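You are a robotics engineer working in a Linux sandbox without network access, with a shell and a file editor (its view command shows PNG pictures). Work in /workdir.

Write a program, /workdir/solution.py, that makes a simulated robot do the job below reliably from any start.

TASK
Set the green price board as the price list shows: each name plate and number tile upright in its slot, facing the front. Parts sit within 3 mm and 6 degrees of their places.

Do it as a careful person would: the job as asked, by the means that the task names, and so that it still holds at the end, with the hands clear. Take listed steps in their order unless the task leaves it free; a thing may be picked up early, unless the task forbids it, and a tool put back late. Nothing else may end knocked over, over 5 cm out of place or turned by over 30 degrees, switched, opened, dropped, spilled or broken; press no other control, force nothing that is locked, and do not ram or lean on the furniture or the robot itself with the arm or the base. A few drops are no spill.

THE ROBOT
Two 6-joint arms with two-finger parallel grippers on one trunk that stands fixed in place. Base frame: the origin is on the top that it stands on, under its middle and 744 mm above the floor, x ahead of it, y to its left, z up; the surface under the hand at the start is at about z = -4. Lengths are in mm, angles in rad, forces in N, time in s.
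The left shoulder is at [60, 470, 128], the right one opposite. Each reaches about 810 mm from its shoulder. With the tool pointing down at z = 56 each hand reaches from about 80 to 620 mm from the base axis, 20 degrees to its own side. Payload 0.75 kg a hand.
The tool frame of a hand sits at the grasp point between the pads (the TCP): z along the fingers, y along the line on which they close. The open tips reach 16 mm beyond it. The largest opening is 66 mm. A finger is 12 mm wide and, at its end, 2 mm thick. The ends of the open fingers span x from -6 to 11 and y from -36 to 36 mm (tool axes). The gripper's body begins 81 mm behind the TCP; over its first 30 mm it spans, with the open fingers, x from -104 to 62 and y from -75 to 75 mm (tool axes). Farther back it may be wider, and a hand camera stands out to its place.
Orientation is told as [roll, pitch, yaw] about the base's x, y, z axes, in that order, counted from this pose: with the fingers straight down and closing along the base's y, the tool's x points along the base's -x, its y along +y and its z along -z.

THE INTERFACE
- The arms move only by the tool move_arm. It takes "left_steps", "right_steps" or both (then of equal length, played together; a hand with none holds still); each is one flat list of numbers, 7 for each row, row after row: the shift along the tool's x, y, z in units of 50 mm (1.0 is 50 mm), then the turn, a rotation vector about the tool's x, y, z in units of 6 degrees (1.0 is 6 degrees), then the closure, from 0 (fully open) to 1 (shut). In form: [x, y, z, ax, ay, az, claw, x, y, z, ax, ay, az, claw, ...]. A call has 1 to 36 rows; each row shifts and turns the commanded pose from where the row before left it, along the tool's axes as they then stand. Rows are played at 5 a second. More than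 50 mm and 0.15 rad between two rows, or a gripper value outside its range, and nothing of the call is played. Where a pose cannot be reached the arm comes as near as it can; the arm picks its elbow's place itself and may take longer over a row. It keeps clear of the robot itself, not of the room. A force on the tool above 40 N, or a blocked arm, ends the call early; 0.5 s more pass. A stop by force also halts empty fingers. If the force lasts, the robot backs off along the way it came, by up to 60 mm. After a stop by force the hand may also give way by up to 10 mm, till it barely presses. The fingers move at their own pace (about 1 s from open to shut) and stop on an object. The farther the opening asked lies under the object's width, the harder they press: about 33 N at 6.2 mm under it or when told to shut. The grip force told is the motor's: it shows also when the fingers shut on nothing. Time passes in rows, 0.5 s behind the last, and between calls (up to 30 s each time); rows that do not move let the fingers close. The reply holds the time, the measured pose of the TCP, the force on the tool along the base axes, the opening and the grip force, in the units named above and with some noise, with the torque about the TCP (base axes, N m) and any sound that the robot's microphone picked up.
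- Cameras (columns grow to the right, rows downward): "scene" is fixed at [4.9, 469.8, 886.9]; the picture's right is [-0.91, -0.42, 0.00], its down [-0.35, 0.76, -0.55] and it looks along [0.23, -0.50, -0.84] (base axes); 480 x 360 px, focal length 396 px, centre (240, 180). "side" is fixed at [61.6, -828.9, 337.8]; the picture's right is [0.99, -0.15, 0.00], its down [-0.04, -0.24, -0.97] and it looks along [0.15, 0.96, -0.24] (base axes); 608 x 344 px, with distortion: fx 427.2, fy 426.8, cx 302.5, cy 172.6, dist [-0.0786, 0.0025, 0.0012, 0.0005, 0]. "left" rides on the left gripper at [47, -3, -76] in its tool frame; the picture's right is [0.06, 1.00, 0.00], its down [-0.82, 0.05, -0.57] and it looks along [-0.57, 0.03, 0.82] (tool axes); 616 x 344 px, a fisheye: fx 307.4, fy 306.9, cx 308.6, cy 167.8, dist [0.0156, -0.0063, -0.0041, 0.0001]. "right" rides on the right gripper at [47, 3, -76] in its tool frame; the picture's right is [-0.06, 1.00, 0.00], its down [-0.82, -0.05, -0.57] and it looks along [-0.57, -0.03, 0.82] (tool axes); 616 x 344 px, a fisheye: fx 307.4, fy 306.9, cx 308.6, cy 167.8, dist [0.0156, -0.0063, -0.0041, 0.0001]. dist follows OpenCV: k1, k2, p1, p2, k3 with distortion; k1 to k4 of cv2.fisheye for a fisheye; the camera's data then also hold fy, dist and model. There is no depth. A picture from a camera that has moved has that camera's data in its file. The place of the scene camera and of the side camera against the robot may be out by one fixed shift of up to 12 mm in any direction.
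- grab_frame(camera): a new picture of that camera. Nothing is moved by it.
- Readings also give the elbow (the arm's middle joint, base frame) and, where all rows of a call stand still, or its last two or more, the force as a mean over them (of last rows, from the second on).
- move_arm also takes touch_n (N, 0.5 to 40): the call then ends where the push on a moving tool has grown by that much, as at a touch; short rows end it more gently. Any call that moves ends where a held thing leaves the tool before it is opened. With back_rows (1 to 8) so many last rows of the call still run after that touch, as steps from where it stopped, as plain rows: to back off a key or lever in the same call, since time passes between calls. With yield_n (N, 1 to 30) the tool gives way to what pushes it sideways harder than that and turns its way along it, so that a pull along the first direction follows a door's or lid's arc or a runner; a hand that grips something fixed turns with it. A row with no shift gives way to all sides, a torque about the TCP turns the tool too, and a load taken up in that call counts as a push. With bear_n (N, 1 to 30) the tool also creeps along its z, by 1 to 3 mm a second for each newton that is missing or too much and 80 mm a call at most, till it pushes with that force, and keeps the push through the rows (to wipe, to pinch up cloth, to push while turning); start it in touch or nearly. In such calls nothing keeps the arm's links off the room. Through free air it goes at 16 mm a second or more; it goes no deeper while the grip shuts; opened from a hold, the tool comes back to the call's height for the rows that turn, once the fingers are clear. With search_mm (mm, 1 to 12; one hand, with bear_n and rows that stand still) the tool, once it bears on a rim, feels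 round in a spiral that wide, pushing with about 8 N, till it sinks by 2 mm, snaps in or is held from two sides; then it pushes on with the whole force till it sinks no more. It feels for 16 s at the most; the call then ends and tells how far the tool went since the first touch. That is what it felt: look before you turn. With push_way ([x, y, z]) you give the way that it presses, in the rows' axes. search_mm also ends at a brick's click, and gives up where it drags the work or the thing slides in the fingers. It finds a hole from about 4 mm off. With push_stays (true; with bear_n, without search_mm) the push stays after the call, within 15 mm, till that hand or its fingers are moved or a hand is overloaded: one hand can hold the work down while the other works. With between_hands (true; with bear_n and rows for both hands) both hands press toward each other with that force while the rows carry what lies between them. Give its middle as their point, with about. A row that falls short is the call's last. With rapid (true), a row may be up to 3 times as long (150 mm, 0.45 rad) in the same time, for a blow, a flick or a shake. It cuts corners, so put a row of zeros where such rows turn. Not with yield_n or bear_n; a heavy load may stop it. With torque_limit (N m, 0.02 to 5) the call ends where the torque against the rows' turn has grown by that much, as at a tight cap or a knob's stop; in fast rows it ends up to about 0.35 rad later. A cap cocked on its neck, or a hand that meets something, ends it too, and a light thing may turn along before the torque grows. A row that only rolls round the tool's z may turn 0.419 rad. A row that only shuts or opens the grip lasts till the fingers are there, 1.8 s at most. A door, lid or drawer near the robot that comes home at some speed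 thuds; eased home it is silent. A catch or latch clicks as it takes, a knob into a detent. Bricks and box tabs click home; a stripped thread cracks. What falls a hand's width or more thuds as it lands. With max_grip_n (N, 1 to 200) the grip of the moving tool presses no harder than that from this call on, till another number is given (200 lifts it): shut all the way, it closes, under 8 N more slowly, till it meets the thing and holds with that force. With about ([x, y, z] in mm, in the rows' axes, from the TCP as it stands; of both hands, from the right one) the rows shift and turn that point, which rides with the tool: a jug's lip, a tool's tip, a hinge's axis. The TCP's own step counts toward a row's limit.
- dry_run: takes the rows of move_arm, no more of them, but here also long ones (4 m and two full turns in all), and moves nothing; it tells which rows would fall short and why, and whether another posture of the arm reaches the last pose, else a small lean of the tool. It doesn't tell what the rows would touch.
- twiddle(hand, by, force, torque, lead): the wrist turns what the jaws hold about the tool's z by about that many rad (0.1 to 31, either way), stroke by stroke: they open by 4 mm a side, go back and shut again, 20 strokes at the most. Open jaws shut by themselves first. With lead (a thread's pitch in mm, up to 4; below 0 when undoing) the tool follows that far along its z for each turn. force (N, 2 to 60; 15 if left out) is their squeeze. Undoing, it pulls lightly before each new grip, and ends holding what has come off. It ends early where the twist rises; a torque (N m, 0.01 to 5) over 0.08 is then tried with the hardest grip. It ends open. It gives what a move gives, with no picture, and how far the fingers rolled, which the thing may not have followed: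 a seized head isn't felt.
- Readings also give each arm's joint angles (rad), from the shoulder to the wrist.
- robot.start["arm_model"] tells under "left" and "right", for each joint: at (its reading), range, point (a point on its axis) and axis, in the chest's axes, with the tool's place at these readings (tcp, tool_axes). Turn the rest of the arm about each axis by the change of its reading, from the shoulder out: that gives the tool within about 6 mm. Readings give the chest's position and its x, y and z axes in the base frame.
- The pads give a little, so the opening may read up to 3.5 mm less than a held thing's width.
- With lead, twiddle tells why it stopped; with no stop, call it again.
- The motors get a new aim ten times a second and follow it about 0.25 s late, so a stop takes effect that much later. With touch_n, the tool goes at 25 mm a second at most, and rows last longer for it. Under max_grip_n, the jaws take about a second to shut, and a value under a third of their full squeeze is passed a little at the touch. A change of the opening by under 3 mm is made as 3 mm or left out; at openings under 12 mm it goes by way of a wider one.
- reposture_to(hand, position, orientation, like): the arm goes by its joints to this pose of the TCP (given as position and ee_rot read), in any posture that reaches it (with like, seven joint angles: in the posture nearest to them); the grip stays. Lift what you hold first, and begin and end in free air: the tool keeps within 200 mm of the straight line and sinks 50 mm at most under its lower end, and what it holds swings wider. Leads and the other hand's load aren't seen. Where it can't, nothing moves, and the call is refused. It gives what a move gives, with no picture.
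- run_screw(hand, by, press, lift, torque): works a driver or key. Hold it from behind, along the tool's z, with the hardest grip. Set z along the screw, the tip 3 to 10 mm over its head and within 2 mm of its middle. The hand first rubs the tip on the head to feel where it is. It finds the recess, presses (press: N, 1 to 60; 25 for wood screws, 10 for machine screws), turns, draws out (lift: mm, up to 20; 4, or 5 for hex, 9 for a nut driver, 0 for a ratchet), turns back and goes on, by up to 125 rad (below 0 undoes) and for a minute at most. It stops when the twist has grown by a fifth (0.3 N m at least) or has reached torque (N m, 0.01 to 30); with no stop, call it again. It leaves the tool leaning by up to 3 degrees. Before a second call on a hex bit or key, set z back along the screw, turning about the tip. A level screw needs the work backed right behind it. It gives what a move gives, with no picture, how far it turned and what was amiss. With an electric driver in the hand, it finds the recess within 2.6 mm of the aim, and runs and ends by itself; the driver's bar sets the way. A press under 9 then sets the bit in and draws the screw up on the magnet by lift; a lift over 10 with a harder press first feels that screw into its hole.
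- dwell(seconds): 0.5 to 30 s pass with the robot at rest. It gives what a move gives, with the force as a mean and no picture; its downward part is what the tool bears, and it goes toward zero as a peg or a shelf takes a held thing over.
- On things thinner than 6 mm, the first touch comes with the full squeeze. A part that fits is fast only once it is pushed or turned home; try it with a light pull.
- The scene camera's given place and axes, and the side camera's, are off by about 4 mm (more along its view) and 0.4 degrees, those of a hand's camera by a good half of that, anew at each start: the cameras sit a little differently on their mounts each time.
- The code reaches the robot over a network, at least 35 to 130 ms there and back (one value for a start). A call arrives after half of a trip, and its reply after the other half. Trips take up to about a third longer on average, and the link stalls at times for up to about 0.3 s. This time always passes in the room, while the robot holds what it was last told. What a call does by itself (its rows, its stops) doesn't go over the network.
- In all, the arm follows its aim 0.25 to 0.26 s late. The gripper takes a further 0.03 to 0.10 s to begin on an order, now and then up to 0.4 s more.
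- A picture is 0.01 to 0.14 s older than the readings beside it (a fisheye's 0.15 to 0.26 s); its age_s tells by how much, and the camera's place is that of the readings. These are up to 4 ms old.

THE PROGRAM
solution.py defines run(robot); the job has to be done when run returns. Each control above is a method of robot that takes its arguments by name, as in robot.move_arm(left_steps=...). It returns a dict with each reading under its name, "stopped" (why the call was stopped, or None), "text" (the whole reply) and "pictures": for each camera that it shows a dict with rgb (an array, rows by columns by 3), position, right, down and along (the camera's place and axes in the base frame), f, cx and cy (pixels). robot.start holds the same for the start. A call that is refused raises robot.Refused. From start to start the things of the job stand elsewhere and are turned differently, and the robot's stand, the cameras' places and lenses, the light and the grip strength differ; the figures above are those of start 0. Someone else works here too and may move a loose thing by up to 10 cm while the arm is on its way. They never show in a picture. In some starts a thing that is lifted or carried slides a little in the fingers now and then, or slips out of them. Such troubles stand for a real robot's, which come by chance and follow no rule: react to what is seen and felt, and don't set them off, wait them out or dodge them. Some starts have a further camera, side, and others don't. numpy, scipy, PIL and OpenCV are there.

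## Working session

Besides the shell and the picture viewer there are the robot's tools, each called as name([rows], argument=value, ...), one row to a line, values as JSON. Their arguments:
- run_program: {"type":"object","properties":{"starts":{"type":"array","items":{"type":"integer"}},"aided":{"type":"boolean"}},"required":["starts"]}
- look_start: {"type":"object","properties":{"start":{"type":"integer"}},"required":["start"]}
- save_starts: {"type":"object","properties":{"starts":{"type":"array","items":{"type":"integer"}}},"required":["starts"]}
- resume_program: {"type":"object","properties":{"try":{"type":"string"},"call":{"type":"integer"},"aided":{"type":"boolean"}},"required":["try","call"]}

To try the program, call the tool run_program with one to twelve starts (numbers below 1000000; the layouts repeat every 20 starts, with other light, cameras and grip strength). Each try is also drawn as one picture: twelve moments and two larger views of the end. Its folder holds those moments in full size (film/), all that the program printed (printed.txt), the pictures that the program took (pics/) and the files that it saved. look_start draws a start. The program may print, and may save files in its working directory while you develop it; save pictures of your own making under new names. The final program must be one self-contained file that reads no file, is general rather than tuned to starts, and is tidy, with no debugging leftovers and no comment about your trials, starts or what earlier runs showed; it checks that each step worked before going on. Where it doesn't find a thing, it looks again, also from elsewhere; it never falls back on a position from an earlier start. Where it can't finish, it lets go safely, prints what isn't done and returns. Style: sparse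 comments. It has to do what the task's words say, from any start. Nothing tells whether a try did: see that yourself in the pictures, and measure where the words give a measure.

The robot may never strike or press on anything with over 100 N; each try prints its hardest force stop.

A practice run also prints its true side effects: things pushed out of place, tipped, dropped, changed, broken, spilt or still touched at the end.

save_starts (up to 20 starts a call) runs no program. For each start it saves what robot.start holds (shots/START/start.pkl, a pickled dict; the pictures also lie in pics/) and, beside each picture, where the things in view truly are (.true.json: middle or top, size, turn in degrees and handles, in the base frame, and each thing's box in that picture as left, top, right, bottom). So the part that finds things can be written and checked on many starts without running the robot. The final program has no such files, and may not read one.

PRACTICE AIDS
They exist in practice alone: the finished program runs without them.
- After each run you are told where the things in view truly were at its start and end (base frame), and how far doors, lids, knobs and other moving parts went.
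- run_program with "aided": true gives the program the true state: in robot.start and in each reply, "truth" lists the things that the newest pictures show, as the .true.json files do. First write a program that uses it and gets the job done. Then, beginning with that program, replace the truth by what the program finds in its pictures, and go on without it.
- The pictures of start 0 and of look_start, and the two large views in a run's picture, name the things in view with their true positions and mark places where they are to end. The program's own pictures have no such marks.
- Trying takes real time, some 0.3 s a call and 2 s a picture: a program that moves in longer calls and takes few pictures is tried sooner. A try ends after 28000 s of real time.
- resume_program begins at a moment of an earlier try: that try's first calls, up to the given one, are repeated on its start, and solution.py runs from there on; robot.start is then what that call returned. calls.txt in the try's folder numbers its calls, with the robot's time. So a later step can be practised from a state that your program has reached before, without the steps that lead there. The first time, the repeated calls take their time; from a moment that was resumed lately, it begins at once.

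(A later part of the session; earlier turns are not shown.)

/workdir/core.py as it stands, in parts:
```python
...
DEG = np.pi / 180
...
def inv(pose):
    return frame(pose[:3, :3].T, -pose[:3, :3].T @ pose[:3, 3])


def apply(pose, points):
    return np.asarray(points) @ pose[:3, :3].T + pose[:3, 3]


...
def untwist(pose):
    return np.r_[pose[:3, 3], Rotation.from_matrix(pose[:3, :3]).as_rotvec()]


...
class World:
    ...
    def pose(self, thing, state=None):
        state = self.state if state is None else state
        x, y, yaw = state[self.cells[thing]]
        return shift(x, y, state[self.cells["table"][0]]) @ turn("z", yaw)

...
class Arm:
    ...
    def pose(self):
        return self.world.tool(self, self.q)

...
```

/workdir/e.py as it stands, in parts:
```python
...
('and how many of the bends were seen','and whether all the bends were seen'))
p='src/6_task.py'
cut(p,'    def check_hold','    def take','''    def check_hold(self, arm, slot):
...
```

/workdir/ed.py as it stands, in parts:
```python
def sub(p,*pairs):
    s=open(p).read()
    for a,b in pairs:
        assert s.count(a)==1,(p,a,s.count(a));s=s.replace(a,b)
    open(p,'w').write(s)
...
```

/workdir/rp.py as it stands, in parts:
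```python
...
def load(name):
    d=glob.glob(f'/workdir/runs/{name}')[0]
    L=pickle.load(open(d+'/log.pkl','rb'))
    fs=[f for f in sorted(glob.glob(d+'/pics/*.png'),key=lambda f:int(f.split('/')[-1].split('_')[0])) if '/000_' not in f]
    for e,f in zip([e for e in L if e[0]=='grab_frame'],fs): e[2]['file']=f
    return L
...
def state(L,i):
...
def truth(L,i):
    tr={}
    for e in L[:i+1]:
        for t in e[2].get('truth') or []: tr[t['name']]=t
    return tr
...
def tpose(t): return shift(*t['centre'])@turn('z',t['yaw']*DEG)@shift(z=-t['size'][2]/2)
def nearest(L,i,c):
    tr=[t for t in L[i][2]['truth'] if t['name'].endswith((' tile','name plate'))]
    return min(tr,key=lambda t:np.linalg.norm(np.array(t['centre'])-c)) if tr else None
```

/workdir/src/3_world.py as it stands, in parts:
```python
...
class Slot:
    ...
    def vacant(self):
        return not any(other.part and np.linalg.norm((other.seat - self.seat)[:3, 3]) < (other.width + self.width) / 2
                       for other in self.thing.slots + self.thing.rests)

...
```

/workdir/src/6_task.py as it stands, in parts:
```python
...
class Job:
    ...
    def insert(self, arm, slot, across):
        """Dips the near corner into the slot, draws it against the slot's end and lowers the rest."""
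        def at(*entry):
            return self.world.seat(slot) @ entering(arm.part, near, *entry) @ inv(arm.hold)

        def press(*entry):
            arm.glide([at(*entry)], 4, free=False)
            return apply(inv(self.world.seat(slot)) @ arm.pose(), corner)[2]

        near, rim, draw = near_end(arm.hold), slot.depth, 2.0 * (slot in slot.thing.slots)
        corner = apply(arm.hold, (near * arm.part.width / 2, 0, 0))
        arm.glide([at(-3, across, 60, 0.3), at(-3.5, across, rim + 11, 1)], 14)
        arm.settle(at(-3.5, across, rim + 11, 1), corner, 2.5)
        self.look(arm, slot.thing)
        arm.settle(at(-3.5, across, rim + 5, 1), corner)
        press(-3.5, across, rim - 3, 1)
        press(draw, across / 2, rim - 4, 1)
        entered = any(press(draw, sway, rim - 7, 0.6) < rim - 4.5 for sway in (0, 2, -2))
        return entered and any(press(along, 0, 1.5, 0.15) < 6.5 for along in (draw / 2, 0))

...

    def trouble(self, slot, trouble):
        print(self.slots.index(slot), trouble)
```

```bash
cd /workdir && cat src/4_arm.py src/5_reading.py src/dev.py src/x1.py build.py ed.py rp.py lay.py mont.py
```

```text
# ---------------------------------------------------------------- the arms

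WIDE, NARROW = 66.0, 22.0
DOWN = frame(np.diag([-1.0, 1.0, -1.0]))
FRICTION = np.array([0.002, 0.01, 0.006, 0.0025, 0.0035, 0.003])
BODY = np.vstack([corners(np.linspace(-104, 62, 12), np.linspace(-75, 75, 11), [-81]),
                  corners([35, 65], [-20, 0, 20], [-66]), (0, 0, -200)])


def hand_points(opening):
    fingers = np.linspace(FINGER[:-1], FINGER[1:], 4).reshape(-1, 3) + [0, opening / 2, 0]
    return np.vstack([fingers, fingers * [1, -1, 1], BODY])


class Dropped(Trouble):
    """The held part has left the fingers."""


class Arm:
    """One arm with its camera. Its moves make up for the play of the joints."""

    def __init__(self, robot, side, world):
        self.robot, self.side, self.world = robot, side, world
        self.outward = 1 if side == "left" else -1
        self.chain = Chain(robot.start["arm_model"][side], np.array(robot.start["chest position"]))
        self.note(robot.start)
        self.aim, self.gap, self.pictured = self.reading, WIDE, self.q
        self.mount = inv(self.reading) @ Shot(robot.start["pictures"][side]).told_pose
        self.part = self.hold = self.blank = None
        self.bias = np.array([0, 0.011, 0, 0, 0, 0])

    def note(self, reply):
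        turned = Rotation.from_euler("xyz", reply[f"{self.side}_ee_rot"]).as_matrix()
        self.reading = frame(turned, reply[f"{self.side}_position"]) @ DOWN
        self.q = self.chain.inverse(self.reading)
        self.opening, self.reply = reply[f"{self.side}_opening"], reply

    def align(self):
        """Makes the commanded pose, from which all rows count, a known one."""
        told = {key: list(self.reply[f"{self.side}_{key}"]) for key in ("position", "ee_rot", "joint angles")}
        self.aim = self.reading
        with contextlib.suppress(self.robot.Refused):
            self.note(self.robot.reposture_to(hand=self.side, position=told["position"],
                                              orientation=told["ee_rot"], like=told["joint angles"]))

    def pose(self):
        return self.world.tool(self, self.q)

    def rows(self, poses):
        rows, last = [], self.aim
        for pose in poses:
            step = untwist(inv(last) @ pose)
            n = 1 + int(max(np.linalg.norm(step[:3]) / 48, np.linalg.norm(step[3:]) / 0.145))
            for k in range(n):
                part = untwist(inv(twist(step * k / n)) @ twist(step * (k + 1) / n))
                rows.append([*(part[:3] / 50), *(part[3:] / DEG / 6), 1 - self.gap / WIDE])
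            last = pose
        return np.array(rows)

    def play(self, poses):
        rows = self.rows(poses)
        self.aim = poses[-1]
        for k in range(0, len(rows), 36):
            reply = self.robot.move_arm(**{f"{self.side}_steps": rows[k:k + 36].ravel().tolist()})
            self.note(reply)
            fault = reply["stopped"] or next((key for key in reply if "out of reach" in key), None)
            if fault:
                self.aim = self.reading
            if self.part and (self.opening < 2 or "left the" in str(fault)):
                self.part = None
                raise Dropped("it slipped from the fingers")
            if fault:
                raise Trouble(f"{self.side} arm: {fault}")

    def reaches(self, poses):
        stops = [self.q] + [self.world.joints(self, pose)[0] for pose in poses]
        path = [self.aim] + [self.chain.forward(q) for a, b in zip(stops, stops[1:])
                             for q in np.linspace(a, b, 2 + int(abs(b - a).max()))[1:]]
        steps = np.array([untwist(inv(a) @ b) for a, b in zip(path, path[1:])])
        rows = np.c_[steps[:, :3] / 50, steps[:, 3:] / DEG / 6, np.zeros(len(steps))]
        return not any("fall short" in key for key in self.robot.dry_run(**{f"{self.side}_steps": rows.ravel().tolist()}))

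    def set_gap(self, gap):
        self.gap = gap
        self.play([self.aim] * 2)

    def steer(self, targets, free=True):
        """Brings the joints' readings through the targets; in free air it learns by how much they trail."""
        order, at, moved, orders = self.chain.inverse(self.aim), self.q, np.zeros(6, bool), []
        for target in targets:
            way, moves = np.sign(target - at), abs(target - at) > 0.0009
            load = self.chain.load(target) * [0, 0.001, 0, 0, 0, 0]
            order = np.where(moves, target + self.bias - 3 * load + way * (FRICTION + 1.3 * abs(load)), order)
            order = np.clip(order, self.chain.limits[:, 0] + 0.005, self.chain.limits[:, 1] - 0.005)
            orders.append(self.chain.forward(order))
            at, moved = np.where(moves, target, at), moved | moves
        self.play(orders + orders[-1:])
        if free:
            self.bias += 0.5 * moved * np.clip(at - self.q, -0.015, 0.015)

    def glide(self, poses, stride=32.0, free=True):
        """Moves through true poses, easing in and out."""
        poses, path = [self.pose(), *poses], [self.q]
        for a, b in zip(poses, poses[1:]):
            step = untwist(inv(a) @ b)
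            n = 1 + int(np.linalg.norm(step[:3]) / 10)
            path += [self.world.joints(self, a @ twist(step * (k + 1) / n))[0] for k in range(n)]
        path = np.array(path)
        places = np.array([self.chain.forward(q)[:3, 3] for q in path])
        steps = np.maximum(np.linalg.norm(np.diff(places, axis=0), axis=1), 250 * abs(np.diff(path, axis=0)).max(1))
        gone = np.r_[0, np.cumsum(steps + 1e-6)]
        marks = gone[-1] * np.sin(np.linspace(0, np.pi / 2, 3 + int(1.57 * gone[-1] / stride))[1:]) ** 2
        self.steer(np.column_stack([np.interp(marks, gone, joint) for joint in path.T]), free)

    def miss(self, goal, point=(0, 0, 0)):
        return apply(goal, point) - apply(self.pose(), point)

    def settle(self, goal, point=(0, 0, 0), within=0.9):
        for _ in range(4):
            if np.linalg.norm(self.miss(goal, point) * [1, 1, 0.3]) < within:
                break
            self.steer([self.world.joints(self, goal)[0]])

    def outline(self):
        points = hand_points(max(self.gap, self.opening))
        if self.part:
            half = self.part.width / 2
            points = np.vstack([points, apply(self.hold, corners(np.linspace(-half, half, 8), [0], [-half / 4]))])
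        return points

    def route(self, goal):
        """True poses from here to the goal: up, across above everything, and down."""
        start, end, points = self.pose(), self.world.joints(self, goal)[0], self.outline()
        hub = self.chain.shoulder[:2]
        nearest = min(np.linalg.norm(start[:2, 3] - hub), np.linalg.norm(goal[:2, 3] - hub), 250)
        count = 2 + int(max(np.linalg.norm(goal[:3, 3] - start[:3, 3]) / 15, abs(end - self.q).max() / 0.08))
        across, heights = [], []
        for share in np.linspace(0, 1, count):
            pose = self.world.tool(self, self.q + share * (end - self.q))
            pose[:3, 3] = start[:3, 3] + share * (goal[:3, 3] - start[:3, 3])
            pose[:2, 3] = hub + unit(pose[:2, 3] - hub) * max(np.linalg.norm(pose[:2, 3] - hub), nearest)
            across.append(pose)
            room = self.world.headroom(apply(pose, points), 14)
            if min(share, 1 - share) * np.linalg.norm((goal - start)[:2, 3]) > 40:
                room = min(room, apply(pose, points)[:, 2].min() - self.world.level - 130)
            heights.append(pose[2, 3] + max(0.0, 20 - room))
        heights = ndimage.maximum_filter1d(heights, 3, mode="nearest")
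        heights = np.minimum(np.maximum.accumulate(heights), np.maximum.accumulate(heights[::-1])[::-1])
        return [shift(z=height - pose[2, 3]) @ pose for pose, height in zip(across, heights)] + [goal]

    def travel(self, goal):
        self.glide(self.route(goal) if np.linalg.norm(untwist(inv(self.pose()) @ goal) * np.repeat([1, 100], 3)) > 50 else [goal])

    def rise(self, by, stride=12.0):
        self.glide([shift(z=by) @ self.pose()], stride, free=False)

    def peer(self, pose):
        """A picture from the pose, with the fingers out of the way unless they hold something."""
        self.gap = 0.0 if self.part else WIDE
        self.travel(pose)
        return self.shoot()

    def station(self, x, y, z, yaw=0.0, lean=0.0):
        """A pose on the arm's own side, with the fingers down."""
        return shift(x, self.outward * y, z) @ turn("z", self.outward * yaw * DEG) @ turn("y", -lean * DEG) @ DOWN

    def park(self):
        rest = self.station(300, 520, 290, 10, -15)
        if np.linalg.norm(self.miss(rest)) > 40:
            self.travel(rest)

    def snap(self):
        return Shot(self.robot.grab_frame(camera=self.side)["pictures"][self.side])

    def calibrate(self):
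        """Finds how the camera sits on the hand, from its view of the fingers."""
        shots = []
        for gap in (12.0, WIDE):
            self.set_gap(gap)
            shots.append((self.snap(), self.opening))
        self.mount, quality = fit_mount(self.mount, shots)
        self.blank = shots[-1][0]
        self.blank.hide_fingers(self.mount, self.opening)
        return quality

    def shoot(self):
        shot = self.snap()
        shot.hide_fingers(self.mount, self.opening)
        self.world.drift(self, abs(self.q - self.pictured).sum())
        self.pictured = self.q
        if self.part:
            shot.hide([shot.hull(inv(self.world.mount(self)) @ self.hold, self.part.box + [-2, 2, -1, 1, 0, 0, 0])])
        return shot


# ---------------------------------------------------------------- reading

class Face:
    """A printed area (x0, x1, z0, z1) at a pose on a thing, with the clearest picture of it so far."""

    def __init__(self, thing, pose, box, margin, needed):
        self.thing, self.pose, self.box, self.margin, self.needed = thing, pose, box, margin, needed
        self.probes = apply(pose, corners(np.linspace(*box[:2], 6), [-1], np.linspace(*box[2:], 3)))
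        self.letters, self.middle, self.clarity = None, None, 0.0

    def capture(self, shot, view):
        """Keeps the lettering, cut out and brought to a standard size, and its middle on the face."""
        x0, x1, z0, z1 = self.box + self.margin * np.array([-1, 1, -1, 1])
        x, z = np.meshgrid(np.arange(x0, x1, 0.5), np.arange(z1, z0, -0.5))
        self.image = shot.sample(shot.rgb, shot.project(apply(view @ self.pose, np.dstack([x, 0 * x, z]))))
        grey = np.log(self.image[..., 1] + 4)
        ink = cv2.GaussianBlur(1 - np.exp(grey - ndimage.grey_closing(cv2.GaussianBlur(grey, (0, 0), 2), 41)), (0, 0), 1)
        core = (slice(2 * self.margin, -2 * self.margin),) * 2
        strokes, count = ndimage.label(ink > max(0.5 * np.percentile(ink[core], 97), 0.15))
        whole = np.bincount(strokes.ravel())
        kept = (np.bincount(strokes[core].ravel(), minlength=count + 1) > 0.6 * whole) & (whole > 60)
        rows, columns = np.nonzero(kept[strokes] & (strokes > 0))
        if len(rows):
            crop = ink[rows.min():rows.max() + 1, columns.min():columns.max() + 1]
            size = (120, 24) if x1 - x0 > 60 else (24, 32)
            self.letters = cv2.GaussianBlur(cv2.resize(crop, size, interpolation=cv2.INTER_AREA), (0, 0), 1.2)
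            self.middle = np.array([x[0, [columns.min(), columns.max()]].mean(), z[[rows.min(), rows.max()], 0].mean()])
        return len(rows) > 0

    def likeness(self, other):
        if self.letters is None or other.letters is None or self.letters.shape != other.letters.shape:
            return 0.0
        return np.corrcoef(self.letters.ravel(), other.letters.ravel())[0, 1]


def slot_face(slot):
    box = (-13, 13, 17, 48) if slot.width == TILE else (-30, 61, 17, 48)
    return Face(slot.thing, slot.seat @ shift(y=-THICK / 2), box, 4, 0.6)


def list_faces(sheet):
    """The list's names and digits, in the order of the board's slots."""
    boxes = [(-133, 22, -22, 9)] + [(x - 14, x + 14, -20, 20) for x in FIGURES[1:]]
    return [Face(sheet, SHEET @ shift(z=line), box, 10, 0.45) for line in LINES for box in boxes]


class Reader:
    """Works out how well faces of one thing show from a place, and where they would show best."""

    def __init__(self, world, faces):
        self.world, self.faces, self.thing = world, faces, faces[0].thing
        self.probes = np.array([face.probes for face in faces])

    def done(self):
        return all(face.clarity >= 1 for face in self.faces)

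    def clarity(self, eye):
        """Each face's resolution from the eye (in the thing's frame) against what it needs; 0 if hidden."""
        sight = self.probes - eye
        hidden = np.zeros(len(self.faces), bool)
        for solid, pose in self.world.around(self.world.pose(self.thing)):
            hidden |= (solid.cast(shift(*-eye) @ pose, sight.reshape(-1, 3))[0] < 1).reshape(len(hidden), -1).any(1)
        scale = 307 * (sight.mean(1) @ self.faces[0].pose[:3, 1]) / (sight.mean(1) ** 2).sum(1)
        return np.maximum(scale, 0) * ~hidden / [face.needed for face in self.faces]

    def framed(self, shot, view, border):
        return shot.sample(shot.room, shot.project(apply(view, self.probes))).min(1) > border

    def offer(self, shot, view):
        for face, clarity in zip(self.faces, self.clarity(inv(view)[:3, 3]) * self.framed(shot, view, 4)):
            if clarity > face.clarity and face.capture(shot, view):
                face.clarity = clarity

    def vantages(self, arms):
        """Pairs of arm and hand pose, the most telling first."""
        wanted = np.array([face.clarity < 1 for face in self.faces])
        stand, middle, found = self.world.pose(self.thing), self.probes[wanted].mean((0, 1)), []
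        hands = [turn("z", yaw * DEG) @ turn("y", -lean * DEG) @ DOWN
                 for yaw in range(-180, 180, 20) for lean in (-24, -12, 0, 12, 24)]
        for side, up, far in itertools.product((0, -20, 20, -40, 40), (25, 38, 50, 60), (170, 230, 310, 400)):
            eye = middle + apply(turn("z", side * DEG) @ turn("x", -up * DEG), (0, -far, 0))
            clarity = self.clarity(eye)
            worth = wanted * (clarity > 1.08) * (2 + np.minimum(clarity, 1.7))
            for hand in hands if worth.any() else ():
                camera = frame((hand @ arms[0].mount)[:3, :3], apply(stand, eye))
                gain = worth @ self.framed(arms[0].blank, inv(camera) @ stand, 13)
                for arm in arms if gain else ():
                    pose = camera @ inv(arm.mount)
                    found.append((gain * (1 - 0.01 * abs(arm.chain.inverse(pose) - arm.q).sum()), arm, pose))
        return [entry[1:] for entry in sorted(found, key=lambda entry: -entry[0])]




# ================================================================ DEV HARNESS
import pickle, time, traceback
np.set_printoptions(suppress=True, precision=1, linewidth=170)
LOG, NOTES, JOB = [], [], []


def dbg(*a):
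    NOTES.append(f"[{len(LOG) - 1}] " + " ".join(str(x) for x in a))


class Spy:
    def __init__(self, robot):
        self.r, self.start, self.Refused = robot, robot.start, robot.Refused
        LOG.append(("start", {}, robot.start, None))

    def __getattr__(self, name):
        def call(**k):
            reply = getattr(self.r, name)(**k)
            slim = dict(reply)
            slim["pictures"] = {c: {a: b for a, b in p.items() if a != "rgb"} for c, p in reply.get("pictures", {}).items()}
            state = None
            if JOB:
                w = JOB[0].world
                state = dict(x=w.state.copy(), P=w.doubt.copy() if name == "grab_frame" else None,
                             cells={getattr(t, "name", t): c for t, c in w.cells.items()},
                             filled={t.name: [s.part.width if s.part else 0 for s in t.slots + t.rests] for t in w.things},
                             arms={a.side: dict(aim=a.aim, q=a.q, mount=a.mount, hold=a.hold, bias=a.bias.copy(), opening=a.opening,
                                                part=a.part.width if a.part else 0) for a in JOB[0].arms})
            LOG.append((name, k, slim, state))
            odd = [f"{a}: {b}" for a, b in reply.items() if not (a.startswith(("left_", "right_", "chest")) or "joints allow" in a
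                   or a in ("text", "time_s", "truth", "pictures", "taken") or b is None)]
            if odd:
                dbg(name, str(odd)[:400])
            return reply
        return call


def traced(cls, name, show):
    plain = getattr(cls, name)

    def wrapped(self, *a, **k):
        out = plain(self, *a, **k)
        text = show(self, out, *a, **k)
        if text:
            dbg(name, text)
        return out
    setattr(cls, name, wrapped)


def show_fit(w, f, arm, shot, t, *a, **k):
    if not f and t.found:
        return None
    return f"{arm.side} {t.name} " + (f"q{f.quality:.2f} s{f.support:.0f} {w.state[w.cells[t]] * [1, 1, 1 / DEG]} z{w.level:.1f}" if f else "-")


traced(World, "track", show_fit)
traced(World, "discover", show_fit)
traced(World, "discover_sheet", lambda w, ok, *a: ok and f"{w.state[w.cells[w.sheet]] * [1, 1, 1 / DEG]}")
traced(Arm, "calibrate", lambda a, q: f"{a.side} {q} {a.mount[:3, 3]}")
traced(Arm, "settle", lambda a, _, goal, point=(0, 0, 0), *r, **k: f"{a.miss(goal, point)}")
traced(Arm, "glide", lambda a, _, poses, *r, **k: f"{a.side} to {poses[-1][:3, 3]} miss {a.miss(poses[-1])} F{np.array(LOG[-1][2][a.side + '_contact_force'])} o{a.opening}")


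traced(Job, "plan", lambda j, o, s, t: f"PLAN {j.slots.index(s)}>{j.slots.index(t)} via {j.slots.index(o[0])} {o[1].arm.side} {o[1].merit:.2f}")
traced(Job, "choose", lambda j, o: str([[s.part for s in j.slots].index(p) for p in j.wanted.values()]))
traced(Job, "trouble", lambda j, o, s, t: f"TROUBLE {t}")
_edge_on = edge_on


def edge_on(*a):
    out = _edge_on(*a)
    dbg("edge_on", a[4], (apply(out[0], [0, 0, 26]) - [0, 0, 26])[::2], round(float(untwist(out[0])[4] / DEG), 1), "MOVED" if out[1] else "", out[2])
    return out


def run(robot):
    t0 = time.process_time()
    try:
        JOB.append(Job(Spy(robot)))
        dev_main(JOB[0])
    except Exception:
        print(traceback.format_exc()[-420:])
    finally:
        pickle.dump(LOG, open("log.pkl", "wb"))
        open("notes.txt", "w").write("\n".join(NOTES) + "\n")
        print("calls", len(LOG), "cpu", round(time.process_time() - t0))


def dev_main(job):
    job.work()
    job.use(None)
    print("undone", [job.slots.index(s) for s in job.undone()])
import glob,sys
core=''.join(open(f).read() for f in sorted(glob.glob('/workdir/src/[0-9]*.py'))).rstrip()+'\n'
open('/workdir/core.py','w').write(core)
if len(sys.argv)>1:
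    extra='' if sys.argv[1]=='final' else open('/workdir/src/dev.py').read()+''.join(open(f).read() for f in sys.argv[2:])
    open('/workdir/solution.py','w').write(core+extra)
def sub(p,*pairs):
    s=open(p).read()
    for a,b in pairs:
        assert s.count(a)==1,(p,a,s.count(a));s=s.replace(a,b)
    open(p,'w').write(s)
def cut(p,a,b,new):
    s=open(p).read();i=s.index(a);j=s.index(b,i+1) if b else len(s);open(p,'w').write(s[:i]+new+s[j:])
"""Replay helpers: L=load('005_start0'); w,a,sh=scene(L,i)"""
import pickle,glob,sys,cv2,numpy as np
from core import *
import core
from mont import mont
np.set_printoptions(suppress=True,precision=2,linewidth=170)
class R: pass
def load(name):
    d=glob.glob(f'/workdir/runs/{name}')[0]
    L=pickle.load(open(d+'/log.pkl','rb'))
    fs=[f for f in sorted(glob.glob(d+'/pics/*.png'),key=lambda f:int(f.split('/')[-1].split('_')[0])) if '/000_' not in f]
    for e,f in zip([e for e in L if e[0]=='grab_frame'],fs): e[2]['file']=f
    return L
def pics(L): return [i for i,e in enumerate(L) if e[0]=='grab_frame']
def picture(e):
    p=dict(e[2]['pictures'][e[1]['camera']]);p['rgb']=cv2.imread(e[2]['file'])[...,::-1];return p
def state(L,i):
    st=L[i][3];w=World();w.state=st['x'].copy();w.doubt=None if st['P'] is None else st['P'].copy()
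    for t in w.things+[w.sheet]:
        if t.name in st['cells']: w.cells[t]=st['cells'][t.name];t.found=True
        for s,f in zip(t.slots+t.rests,st['filled'].get(t.name,[])): s.part=Part(f) if f else None
    r=R();r.start=L[0][2];arms={}
    for h,d in st['arms'].items():
        a=Arm(r,h,w);a.__dict__.update(d);a.part=Part(d['part']) if d['part'] else None;arms[h]=a
    return w,arms
def scene(L,i):
    w,arms=state(L,i);a=arms[L[i][1]['camera']]
    sh=Shot(picture(L[i]));sh.hide_fingers(a.mount,a.opening)
    prev=[j for j in pics(L) if j<i and L[j][1]['camera']==a.side]
    w.drift(a,abs(a.q-L[prev[-1]][3]['arms'][a.side]['q']).sum() if prev else 9)
    return w,a,sh
def draw(sh,fits,sc=2,gain=1):
    im=cv2.resize((255*(sh.rgb[...,::-1]/255)**(1/gain)).astype(np.uint8),None,fx=sc,fy=sc,interpolation=cv2.INTER_CUBIC)
    for f in fits:
        if f is None or not hasattr(f,'agree') or len(f.agree)!=len(f.edges.marks): continue
        for p,ok in zip(sh.project(apply(f.view,f.edges.marks)),f.agree):
            cv2.circle(im,tuple(np.round(((p+.5)*sc-.5)*8).astype(int)),8,(0,255,0) if ok else (0,0,255),-1,cv2.LINE_AA,3)
    return im
def truth(L,i):
    tr={}
    for e in L[:i+1]:
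        for t in e[2].get('truth') or []: tr[t['name']]=t
    return tr
def rawfit(w,a,sh,t):
    view,jac=w.expect(a,t);return Fit(sh,t.solid(),view,2*jac@w.doubt@jac.T,w.around(w.pose(t),t))
def tpose(t): return shift(*t['centre'])@turn('z',t['yaw']*DEG)@shift(z=-t['size'][2]/2)
def nearest(L,i,c):
    tr=[t for t in L[i][2]['truth'] if t['name'].endswith((' tile','name plate'))]
    return min(tr,key=lambda t:np.linalg.norm(np.array(t['centre'])-c)) if tr else None
from rp import *
import json
NAMES='zero zero one two three four five five six seven eight nine'.split()
PAIRS=[(1,s,t) for s,t in ((0,1),(9,2),(6,3),(2,5),(5,6),(10,7),(1,9),(7,10),(11,11))]+[(2,s,t) for s,t in ((3,0),(0,4),(1,8))]
def layout(k):
    r=R();r.start=pickle.load(open(f'shots/{k}/start.pkl','rb'));job=Job(r);w=job.world;tr={}
    for f in glob.glob(f'shots/{k}/pics/*.true.json'):
        for t in json.load(open(f))['things']: tr[t['name']]=t
    def put(t,P): w.put(t,(P[0,3],P[1,3],np.arctan2(P[1,0],P[0,0])))
    put(w.board,tpose(tr['price board']));put(w.sheet,tpose(tr['price list']) if 'price list' in tr else shift(tr['price board']['centre'][0]+240)@turn('z',-1.57))
    w.state[60]=tr['price board']['foot_top_z'][0]
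    for i,n in enumerate(NAMES):
        if n not in('zero','five') and f'number {n} tile' in tr: put(w.tiles,tpose(tr[f'number {n} tile'])@inv(w.tiles.slots[i].seat))
    for i,n in enumerate('avocado lime lemon kiwi'.split()):
        if f'{n} name plate' in tr: put(w.plates,tpose(tr[f'{n} name plate'])@inv(w.plates.slots[i].seat))
    return job
if __name__=='__main__':
  for k in range(20):
    job=layout(k);w=job.world;o=[]
    for h,s,t in PAIRS:
        P=job.plans(w.things[h].slots[s].part,w.things[h].slots[s],w.board.slots[t])
        if P:
            _,a,g,poses=P[0];n=near_end(inv(g));o.append(f"{a.side[0]}{n:+.0f}/{-n*np.arcsin(g[0,2])/DEG:.0f}/{job.ease(a,poses):.2f}".replace('0.','.'))
        else: o.append('NONE')
    print(k,' '.join(o))
import cv2,numpy as np,sys
def mont(ims,nc,out,sc=1):
    ims=[cv2.imread(i) if isinstance(i,str) else i for i in ims]
    ims=[cv2.cvtColor(i,cv2.COLOR_GRAY2BGR) if i.ndim==2 else i for i in ims]
    if sc!=1: ims=[cv2.resize(i,None,fx=sc,fy=sc,interpolation=cv2.INTER_CUBIC if sc>1 else cv2.INTER_AREA) for i in ims]
    h=max(i.shape[0] for i in ims);w=max(i.shape[1] for i in ims)
    nr=(len(ims)+nc-1)//nc
    M=np.zeros((nr*h,nc*w,3),np.uint8)
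    for k,i in enumerate(ims):
        M[k//nc*h:k//nc*h+i.shape[0],k%nc*w:k%nc*w+i.shape[1]]=i
    cv2.imwrite(out,M)
if __name__=='__main__':
    mont(sys.argv[4:],int(sys.argv[2]),sys.argv[1],float(sys.argv[3]))
```

```bash
cd /workdir && python3 - <<'E'
from ed import *
sub('src/3_world.py',("""        return not any(other.part and np.linalg.norm((other.seat - self.seat)[:3, 3]) < (other.width + self.width) / 2
                       for other in self.thing.slots + self.thing.rests)""",
"""        return not any(other.part and (abs(other.seat - self.seat)[:2, 3] < [(other.width + self.width) / 2, 1]).all()
                       for other in self.thing.slots + self.thing.rests)"""))
E
for s in 11 15 1 4; do echo == $s; grep -E "PLAN|TROUBLE|MOVED" runs/012_start$s/notes.txt | cut -c1-110; done; cat t2.py
```

```text
== 11
[44] plan PLAN 19>1 via 1 right 0.21
[68] plan PLAN 27>2 via 2 right 0.36
[94] plan PLAN 25>3 via 3 right 0.36
[120] plan PLAN 28>7 via 7 right -0.16
[147] plan PLAN 23>6 via 6 right -0.24
[170] plan PLAN 20>5 via 5 right -0.39
[193] plan PLAN 18>9 via 9 left -0.29
[237] edge_on True [-0.3  0.2] -3.5 MOVED True
[252] plan PLAN 24>10 via 13 right -0.12
[276] plan PLAN 13>10 via 10 left 0.19
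[305] plan PLAN 29>11 via 13 right -0.12
[330] plan PLAN 13>11 via 11 left -0.06
[345] edge_on True [ 3.4 -0.1] 0.5 MOVED True
[373] plan PLAN 33>0 via 0 left 0.35
[397] trouble TROUBLE the slot is taken
[397] trouble TROUBLE the slot is taken
[397] trouble TROUBLE the slot is taken
[397] trouble TROUBLE the slot is taken
[397] trouble TROUBLE the slot is taken
[397] trouble TROUBLE the slot is taken
[397] trouble TROUBLE the slot is taken
[397] trouble TROUBLE the slot is taken
[397] trouble TROUBLE the slot is taken
[397] trouble TROUBLE the slot is taken
[397] trouble TROUBLE the slot is taken
[397] trouble TROUBLE the slot is taken
== 15
[45] plan PLAN 18>1 via 15 right 0.22
[70] plan PLAN 15>1 via 1 left 0.38
[125] plan PLAN 27>2 via 17 right 0.29
[152] plan PLAN 17>2 via 2 left 0.38
[175] plan PLAN 25>3 via 17 right 0.30
[205] plan PLAN 17>3 via 3 left 0.38
[248] plan PLAN 20>5 via 5 right 0.02
[290] plan PLAN 23>6 via 17 right 0.29
[319] plan PLAN 17>6 via 6 left 0.38
[347] plan PLAN 28>7 via 17 right 0.29
[375] plan PLAN 17>7 via 7 left 0.38
[398] plan PLAN 24>10 via 17 right 0.30
[423] plan PLAN 17>10 via 10 left 0.39
[434] edge_on True [-1.1 -3.5] -0.1 MOVED True
[446] plan PLAN 19>9 via 9 right -0.11
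[473] plan PLAN 29>11 via 17 right 0.31
[499] plan PLAN 17>11 via 11 left 0.39
[524] plan PLAN 33>0 via 0 left 0.32
[538] edge_on True [  9.3 -21. ] -12.3 MOVED False
[540] edge_on True [  9.3 -21. ] -12.4 MOVED False
[542] edge_on True [  9.3 -21. ] -12.4 MOVED False
[552] trouble TROUBLE the slot is taken
[552] trouble TROUBLE the slot is taken
[552] trouble TROUBLE the slot is taken
[552] trouble TROUBLE the slot is taken
[552] trouble TROUBLE the slot is taken
[552] trouble TROUBLE the slot is taken
[552] trouble TROUBLE the slot is taken
[552] trouble TROUBLE the slot is taken
[552] trouble TROUBLE the slot is taken
[552] trouble TROUBLE the slot is taken
[552] trouble TROUBLE the slot is taken
[552] trouble TROUBLE the slot is taken
== 1
[44] plan PLAN 19>1 via 1 right 0.39
[66] plan PLAN 27>2 via 2 right 0.38
[88] plan PLAN 25>3 via 3 right 0.19
[112] plan PLAN 20>5 via 5 right 0.39
[160] trouble TROUBLE it does not enter its slot
[178] plan PLAN 23>6 via 6 right 0.39
[224] trouble TROUBLE it does not enter its slot
[239] plan PLAN 28>7 via 7 right 0.38
[261] plan PLAN 18>9 via 9 right 0.33
[272] edge_on True [ 0.  -4.9] 0.0 MOVED True
[298] plan PLAN 24>10 via 10 right 0.39
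[310] edge_on True [-0. -4.] 0.4 MOVED True
[336] plan PLAN 29>11 via 11 right 0.30
[360] plan PLAN 33>0 via 0 left 0.36
[382] trouble TROUBLE the slot is taken
[382] trouble TROUBLE the slot is taken
[382] trouble TROUBLE the slot is taken
[382] trouble TROUBLE the slot is taken
[382] trouble TROUBLE the slot is taken
[382] trouble TROUBLE the slot is taken
[382] trouble TROUBLE the slot is taken
[382] trouble TROUBLE the slot is taken
[382] trouble TROUBLE the slot is taken
[382] trouble TROUBLE the slot is taken
[382] trouble TROUBLE the slot is taken
[382] trouble TROUBLE the slot is taken
== 4
[44] plan PLAN 18>1 via 1 right 0.38
[83] plan PLAN 27>2 via 2 right 0.38
[108] plan PLAN 24>3 via 3 right 0.38
[133] plan PLAN 20>5 via 5 right 0.26
[157] plan PLAN 23>6 via 6 right 0.38
[179] plan PLAN 28>7 via 7 right 0.38
[203] plan PLAN 19>9 via 9 right 0.08
[232] plan PLAN 25>10 via 10 right 0.25
[254] plan PLAN 29>11 via 11 right 0.37
[278] plan PLAN 33>0 via 0 left 0.35
[300] trouble TROUBLE the slot is taken
[300] trouble TROUBLE the slot is taken
[300] trouble TROUBLE the slot is taken
[300] trouble TROUBLE the slot is taken
[300] trouble TROUBLE the slot is taken
[300] trouble TROUBLE the slot is taken
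[300] trouble TROUBLE the slot is taken
[300] trouble TROUBLE the slot is taken
[300] trouble TROUBLE the slot is taken
[300] trouble TROUBLE the slot is taken
[300] trouble TROUBLE the slot is taken
[300] trouble TROUBLE the slot is taken
from rp import *
for name in sys.argv[1:]:
  L=load(name);out=[]
  for i in pics(L):
    st=L[i][3]['arms'][L[i][1]['camera']]
    if not st['part']: h0=None;continue
    w,arms=state(L,i);a=arms[L[i][1]['camera']]
    if h0 is None: h0=a.hold;out.append('\n')
    P=a.pose()@h0;c=apply(P,[0,0,26]);t=nearest(L,i,c)
    d=apply(inv(P)@w.pose(w.board)@inv(tpose(truth(L,i)['price board'])),t['centre'])-[0,0,26]
    out.append(f"{i} {d[::2].round()} t{t['tilt']}/{np.arccos(P[2,2])/DEG:.0f}")
  print(name,' | '.join(out))
```

```bash
cd /workdir && awk -F'[][]' '$2>=112 && $2<=178' runs/012_start1/notes.txt | grep -v "track.*holder" | cut -c1-150; python3 t2.py 012_start1 | head -8
```

```text
[112] dry_run ['every row is in reach: ']
[112] plan PLAN 20>5 via 5 right 0.39
[113] glide right to [  98.7 -276.3  121.3] miss [-0.8 -0.3  0.3] F[ 1.   2.9 -0.6] o66.1
[114] track right price board q0.76 s115 [ 266.9   44.3 -109.1] z-7.7
[115] glide right to [  98.7 -276.1   75.3] miss [ 0.4 -0.2 -0.2] F[ 0.1 -0.1  2.2] o22.4
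[117] glide right to [  98.8 -276.2   41.3] miss [-0.7 -0.3 -0.8] F[-0.2  0.6  2.3] o22.4
[117] settle [-0.7 -0.3 -0.8]
[119] glide right to [  99.5 -275.8   67.2] miss [-0.6  0.8  0.6] F[-0.5  0.8 -3.2] o5.0
[120] glide right to [239.    6.8 155.2] miss [1.8 0.1 0.7] F[-1.8 -5.6 -2. ] o5.0
[121] track right price board q0.90 s257 [ 266.9   44.2 -109.1] z-7.6
[122] glide right to [249.9  22.8 145.2] miss [-0.5  0.3  0.4] F[-2.8 -6.4 -0.7] o5.0
[123] track right price board q0.91 s246 [ 266.9   44.2 -109.1] z-7.6
[123] edge_on True [ 0.  -0.8] -0.4  True
[124] glide right to [258.   18.6 107. ] miss [ 0.9 -0.9  1.7] F[2.6 6.5 0.6] o5.0
[124] settle [ 1.3 -0.8  1.6]
[125] track right price board q0.86 s199 [ 266.8   44.1 -109.1] z-7.6
[126] settle [ 0.4 -0.2  0.4]
[127] glide right to [257.9  18.6  93. ] miss [ 0.3 -0.  -1.5] F[1.6 5.3 1. ] o5.0
[128] glide right to [256.1  13.4  92. ] miss [-0.1 -1.5 -0.6] F[ 2.3  6.5 -0.6] o5.0
[129] glide right to [256.8  15.2  88.3] miss [-0.2 -0.9 -4.6] F[-1.9 -3.8  1. ] o5.0
[130] glide right to [258.6  14.5  88.3] miss [ 0.9 -1.5 -4.8] F[-1.  -1.9  1.1] o5.0
[131] glide right to [254.9  15.8  88.3] miss [-1.4 -1.1 -4.2] F[0.9 0.3 1.4] o5.0
[132] glide right to [256.2  17.  147.5] miss [0.7 0.6 1.6] F[ 1.3  0.6 -2.6] o5.0
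[133] glide right to [238.9   6.5 156. ] miss [0.2 1.  2.3] F[-1.4 -3.6 -2.8] o5.0
[134] track right price board q0.89 s255 [ 266.8   44.1 -109.1] z-7.6
[135] glide right to [249.8  22.6 146. ] miss [ 0.8 -0.2 -2.4] F[-2.5 -6.5 -1.6] o5.0
[136] track right price board q0.91 s242 [ 266.8   44.1 -109.1] z-7.6
[136] edge_on True [-0.5 -0.5] 0.4  True
[137] glide right to [259.3  17.7 107.5] miss [ 0.1 -0.8 -0. ] F[2.7 6.2 0.7] o5.0
[137] settle [-0. -1.  0.]
[138] track right price board q0.81 s200 [ 266.8   44.  -109.1] z-7.6
[141] settle [ 0.6 -0.   0.6]
[142] glide right to [259.2  17.6  93.5] miss [ 0.1 -0.1 -3. ] F[0.6 1.1 0.4] o5.0
[143] glide right to [256.7  12.7  92.5] miss [-0.4 -1.2 -1.7] F[3.8 7.7 0.6] o5.0
[144] glide right to [256.7  14.7  88.8] miss [-1.4 -0.5 -4.9] F[-0.7 -2.5  0.4] o5.0
[145] glide right to [258.5  14.1  88.8] miss [ 0.5 -1.3 -4.8] F[0.9 3.6 9. ] o5.0
[146] glide right to [254.8  15.4  88.8] miss [-3.1 -0.2 -4.7] F[ 1.1 -0.4  3.8] o5.0
[147] glide right to [257.8  15.6 148.5] miss [ 2.  -0.7  1. ] F[ 0.2 -1.2 -2.7] o5.0
[148] glide right to [238.9   6.1 156.6] miss [-0.  -1.3 -0.3] F[ 0.7  1.  -1.3] o5.0
[149] track right price board q0.88 s255 [ 266.8   44.1 -109.1] z-7.6
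[150] glide right to [249.7  22.2 146.6] miss [ 1.4 -0.1 -0.7] F[-3.5 -6.8 -2. ] o5.0
[151] track right price board q0.90 s246 [ 266.8   44.  -109.1] z-7.6
[151] edge_on True [0.3 0. ] -0.5  True
[152] glide right to [256.5  18.7 107.5] miss [-0.7 -0.4  1.1] F[1.9 6.  1.2] o5.0
[152] settle [-0.6 -0.1  1. ]
[153] track right price board q0.82 s202 [ 266.8   44.  -109.1] z-7.6
[154] settle [0.  0.2 0.5]
[155] glide right to [256.4  18.7  93.6] miss [-0.4 -0.   0.1] F[1.6 1.1 2.9] o5.0
[156] glide right to [255.3  13.2  92.6] miss [-1.  -1.  -1.3] F[ 2.5  6.2 -0.2] o5.0
[157] glide right to [256.6  14.8  88.8] miss [-0.8 -0.6 -4.4] F[-2.9 -4.2  0.5] o5.0
[158] glide right to [258.5  14.1  88.8] miss [ 0.8 -1.1 -4.3] F[-2.1 -4.5  0.9] o5.0
[159] glide right to [254.8  15.4  88.8] miss [-1.6 -1.1 -4.1] F[-1.3 -2.7  1.2] o5.0
[160] glide right to [256.3  16.6 147.9] miss [1.5 0.2 1.3] F[ 0.4  0.2 -2.2] o5.0
[160] trouble TROUBLE it does not enter its slot
[161] glide right to [238.8   6.1 156.6] miss [ 1.3 -0.2  0.6] F[-1.2 -5.5 -2.1] o5.0
[162] track right price board q0.91 s262 [ 266.8   44.1 -109.1] z-7.5
[163] glide right to [249.8  22.3 146.6] miss [-0.2  0.3 -2.2] F[-0.1 -1.2  0.8] o5.0
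[164] track right price board q0.90 s238 [ 266.9   44.  -109.1] z-7.5
[164] edge_on True [0.2 0.7] -0.0  True
[165] glide right to [258.   18.4 106.9] miss [-1.6 -0.3  0.3] F[ 2.9  6.6 -0.2] o5.0
[165] settle [-1.5 -0.4  0.3]
[166] track right price board q0.86 s202 [ 266.9   44.  -109.1] z-7.5
[168] settle [-0.3  0.2 -0. ]
[169] glide right to [258.   18.4  92.9] miss [ 0.9  0.2 -1.7] F[0.7 0.7 1.9] o5.0
[170] glide right to [256.2  13.2  91.9] miss [-0.3 -1.  -0.3] F[ 2.8  8.  -0.4] o5.0
[171] glide right to [256.8  15.   88.2] miss [-0.2 -1.  -3.3] F[-1.3 -3.1  0.1] o5.0
[172] glide right to [258.7  14.4  88.2] miss [ 1.2 -1.6 -3.3] F[-1.5 -1.5  0.7] o5.0
[173] glide right to [254.9  15.7  88.2] miss [-1.9 -0.5 -2.4] F[2.  4.2 2.3] o5.0
[174] glide right to [257.8  17.9  81.8] miss [ 0.8 -0.3 -1.5] F[-2.  -4.7 -0.7] o5.0
[176] glide right to [257.5  18.3 127.7] miss [0.4 0.2 0. ] F[-0.3 -1.2 -2.3] o17.9
[177] track right price board q0.79 s293 [ 266.8   44.  -109.1] z-7.5
[177] edge_on False [ 0.1 -0.2] -0.0  False
[178] dry_run ['every row is in reach: ']
[178] plan PLAN 23>6 via 6 right 0.39
012_start1 
 | 53 [-1.  1.] t1/0 | 55 [0. 1.] t1/0 | 57 [0. 1.] t6/6 | 
 | 75 [-0.  1.] t0/0 | 77 [0. 2.] t1/0 | 79 [-1.  2.] t6/6 | 
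 | 98 [0. 0.] t0/0 | 100 [-0.  1.] t0/0 | 102 [-1.  1.] t6/6 | 
 | 121 [0. 1.] t1/0 | 123 [1. 0.] t0/0 | 125 [-0.  0.] t6/6 | 134 [1. 1.] t0/0 | 136 [ 0. -0.] t1/1 | 138 [-0.  0.] t6/6 | 149 [1. 0.] t0/0 | 151 [-0. -0.] t0/0 | 153 [0. 0.] t6/6 | 162 [1. 0.] t0/1 | 164 [-1.  0.] t1/1 | 166 [-0.  0.] t6/7 | 
 | 187 [-0.  1.] t0/0 | 189 [0. 1.] t0/1 | 191 [-0.  1.] t6/6 | 200 [0. 1.] t0/0 | 202 [1. 1.] t0/0 | 204 [0. 1.] t6/6 | 213 [0. 1.] t1/1 | 215 [0. 2.] t1/0 | 217 [0. 1.] t6/6 | 226 [0. 1.] t0/1 | 228 [1. 1.] t1/0 | 230 [0. 1.] t6/6 | 
 | 248 [0. 0.] t0/0 | 250 [-1.  1.] t0/0 | 252 [-1. -0.] t6/6 | 
 | 270 [-0. -5.] t0/1 | 272 [-0. -4.] t0/0 | 274 [-0. -4.] t6/6 | 283 [ 0. -4.] t0/0 | 285 [-0. -4.] t0/0 | 287 [-1. -4.] t6/6 | 
```

```bash
cd /workdir && cat > t3.py <<'E'
"""true vs estimated pose of the held part in the board frame, per call: t3.py RUN i j"""
from rp import *
L=load(sys.argv[1])
for i in range(int(sys.argv[2]),int(sys.argv[3])+1):
    e=L[i];tr=e[2].get('truth')
    w,arms=state(L,min(i+1,len(L)-1));a=next((a for a in arms.values() if a.part),None)
    if not a or not tr: print(i,e[0],bool(tr));continue
    P=a.pose()@a.hold;c=apply(P,[0,0,26]);t=nearest(L,i,c);B=tpose(truth(L,i)['price board']);E=inv(w.pose(w.board))@P
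    print(i,e[0][:4],'est',apply(E,[0,0,26]),untwist(E)[3:]/DEG,'true',apply(inv(B),t['centre']),t['yaw']-truth(L,i)['price board']['yaw'],t['tilt'])
E
python3 t3.py 012_start1 123 132; python3 t3.py 012_start1 166 176; python3 - <<'E'
from rp import *
L=load('012_start1');print(nearest(L,125,np.array([258,18,100])))
E
```

```text
123 grab est [ 30.25  -8.74 134.62] [-0.01 -0.4   0.02] true [ 30.74  -6.34 136.  ] 0.0 0
124 move est [28.84 -1.3  94.96] [-0.3   5.68 -0.35] true [28.46  0.28 96.  ] 0.0 6
125 grab est [28.23 -0.66 94.75] [-0.39  5.75 -0.37] true [28.46  0.28 96.  ] 0.0 6
126 move est [29.04 -0.3  90.16] [-0.18  5.63 -0.1 ] true [29.4   0.61 91.  ] 0.0 6
127 move est [29.28 -0.16 84.17] [0.23 6.31 0.14] true [30.35  0.93 85.  ] 1.0 7
128 move est [33.12 -0.34 82.23] [0.14 6.72 0.08] true [33.51  0.96 83.  ] 0.0 7
129 move est [32.48 -0.12 82.61] [-0.16  4.42 -0.11] true [33.51  0.96 84.  ] 0.0 5
130 move est [32.35  0.62 82.81] [-0.06  4.41 -0.01] true [33.19  1.91 84.  ] 0.0 5
131 move est [31.89 -1.01 82.2 ] [ 0.18  4.4  -0.02] true [32.57  0.64 83.  ] 0.0 5
132 move est [ 32.65  -1.47 135.56] [0.23 4.58 0.05] true [ 33.84   0.02 137.  ] 0.0 5
166 grab est [28.26  1.75 95.93] [-0.08  6.04 -0.21] true [28.43  3.44 97.  ] 0.0 6
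167 move est [29.14  1.23 91.73] [0.19 6.03 0.05] true [29.7   2.82 93.  ] 0.0 6
168 move est [29.46  0.21 90.71] [0.2  6.15 0.04] true [30.02  1.88 92.  ] 0.0 7
169 move est [29.75 -0.81 84.3 ] [-0.08  6.27  0.06] true [29.4   0.61 85.  ] 0.0 7
170 move est [33.62 -0.01 81.87] [-0.08  6.56  0.05] true [33.51  0.96 83.  ] 0.0 7
171 move est [32.39 -0.1  81.24] [ 0.09  4.36 -0.06] true [32.57  0.64 82.  ] 0.0 5
172 move est [32.39  0.26 81.28] [-0.27  4.14 -0.04] true [32.24  1.58 82.  ] 0.0 5
173 move est [32.39 -0.4  80.36] [-0.16  4.25  0.07] true [32.57  0.64 81.  ] 0.0 5
174 move_arm True
175 move_arm True
176 move_arm True
{'name': 'number one tile', 'centre': [259.0, 20.0, 88.0], 'size': [34.0, 6.0, 52.0], 'yaw': -109.0, 'tilt': 6, 'foot_top_z': [60.0, 116.0]}
```

```bash
cd /workdir && python3 - <<'E'
from ed import *
sub('src/6_task.py',("""        entered = any(press(draw, sway, rim - 7, 0.6) < rim - 4.5 for sway in (0, 2, -2))""",
"""        entered = any(press(draw, sway, rim - 7 - abs(sway), 0.6) < rim - 4.5 for sway in (0, 2, -2, 4, -4))"""),
("""    def trouble(self, slot, trouble):
        print(self.slots.index(slot), trouble)""","""    def trouble(self, slot, trouble):
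        if "lost" not in str(trouble):
            print(self.slots.index(slot), trouble)"""))
E
python3 build.py dev src/x1.py
```

```text
(no output)
```

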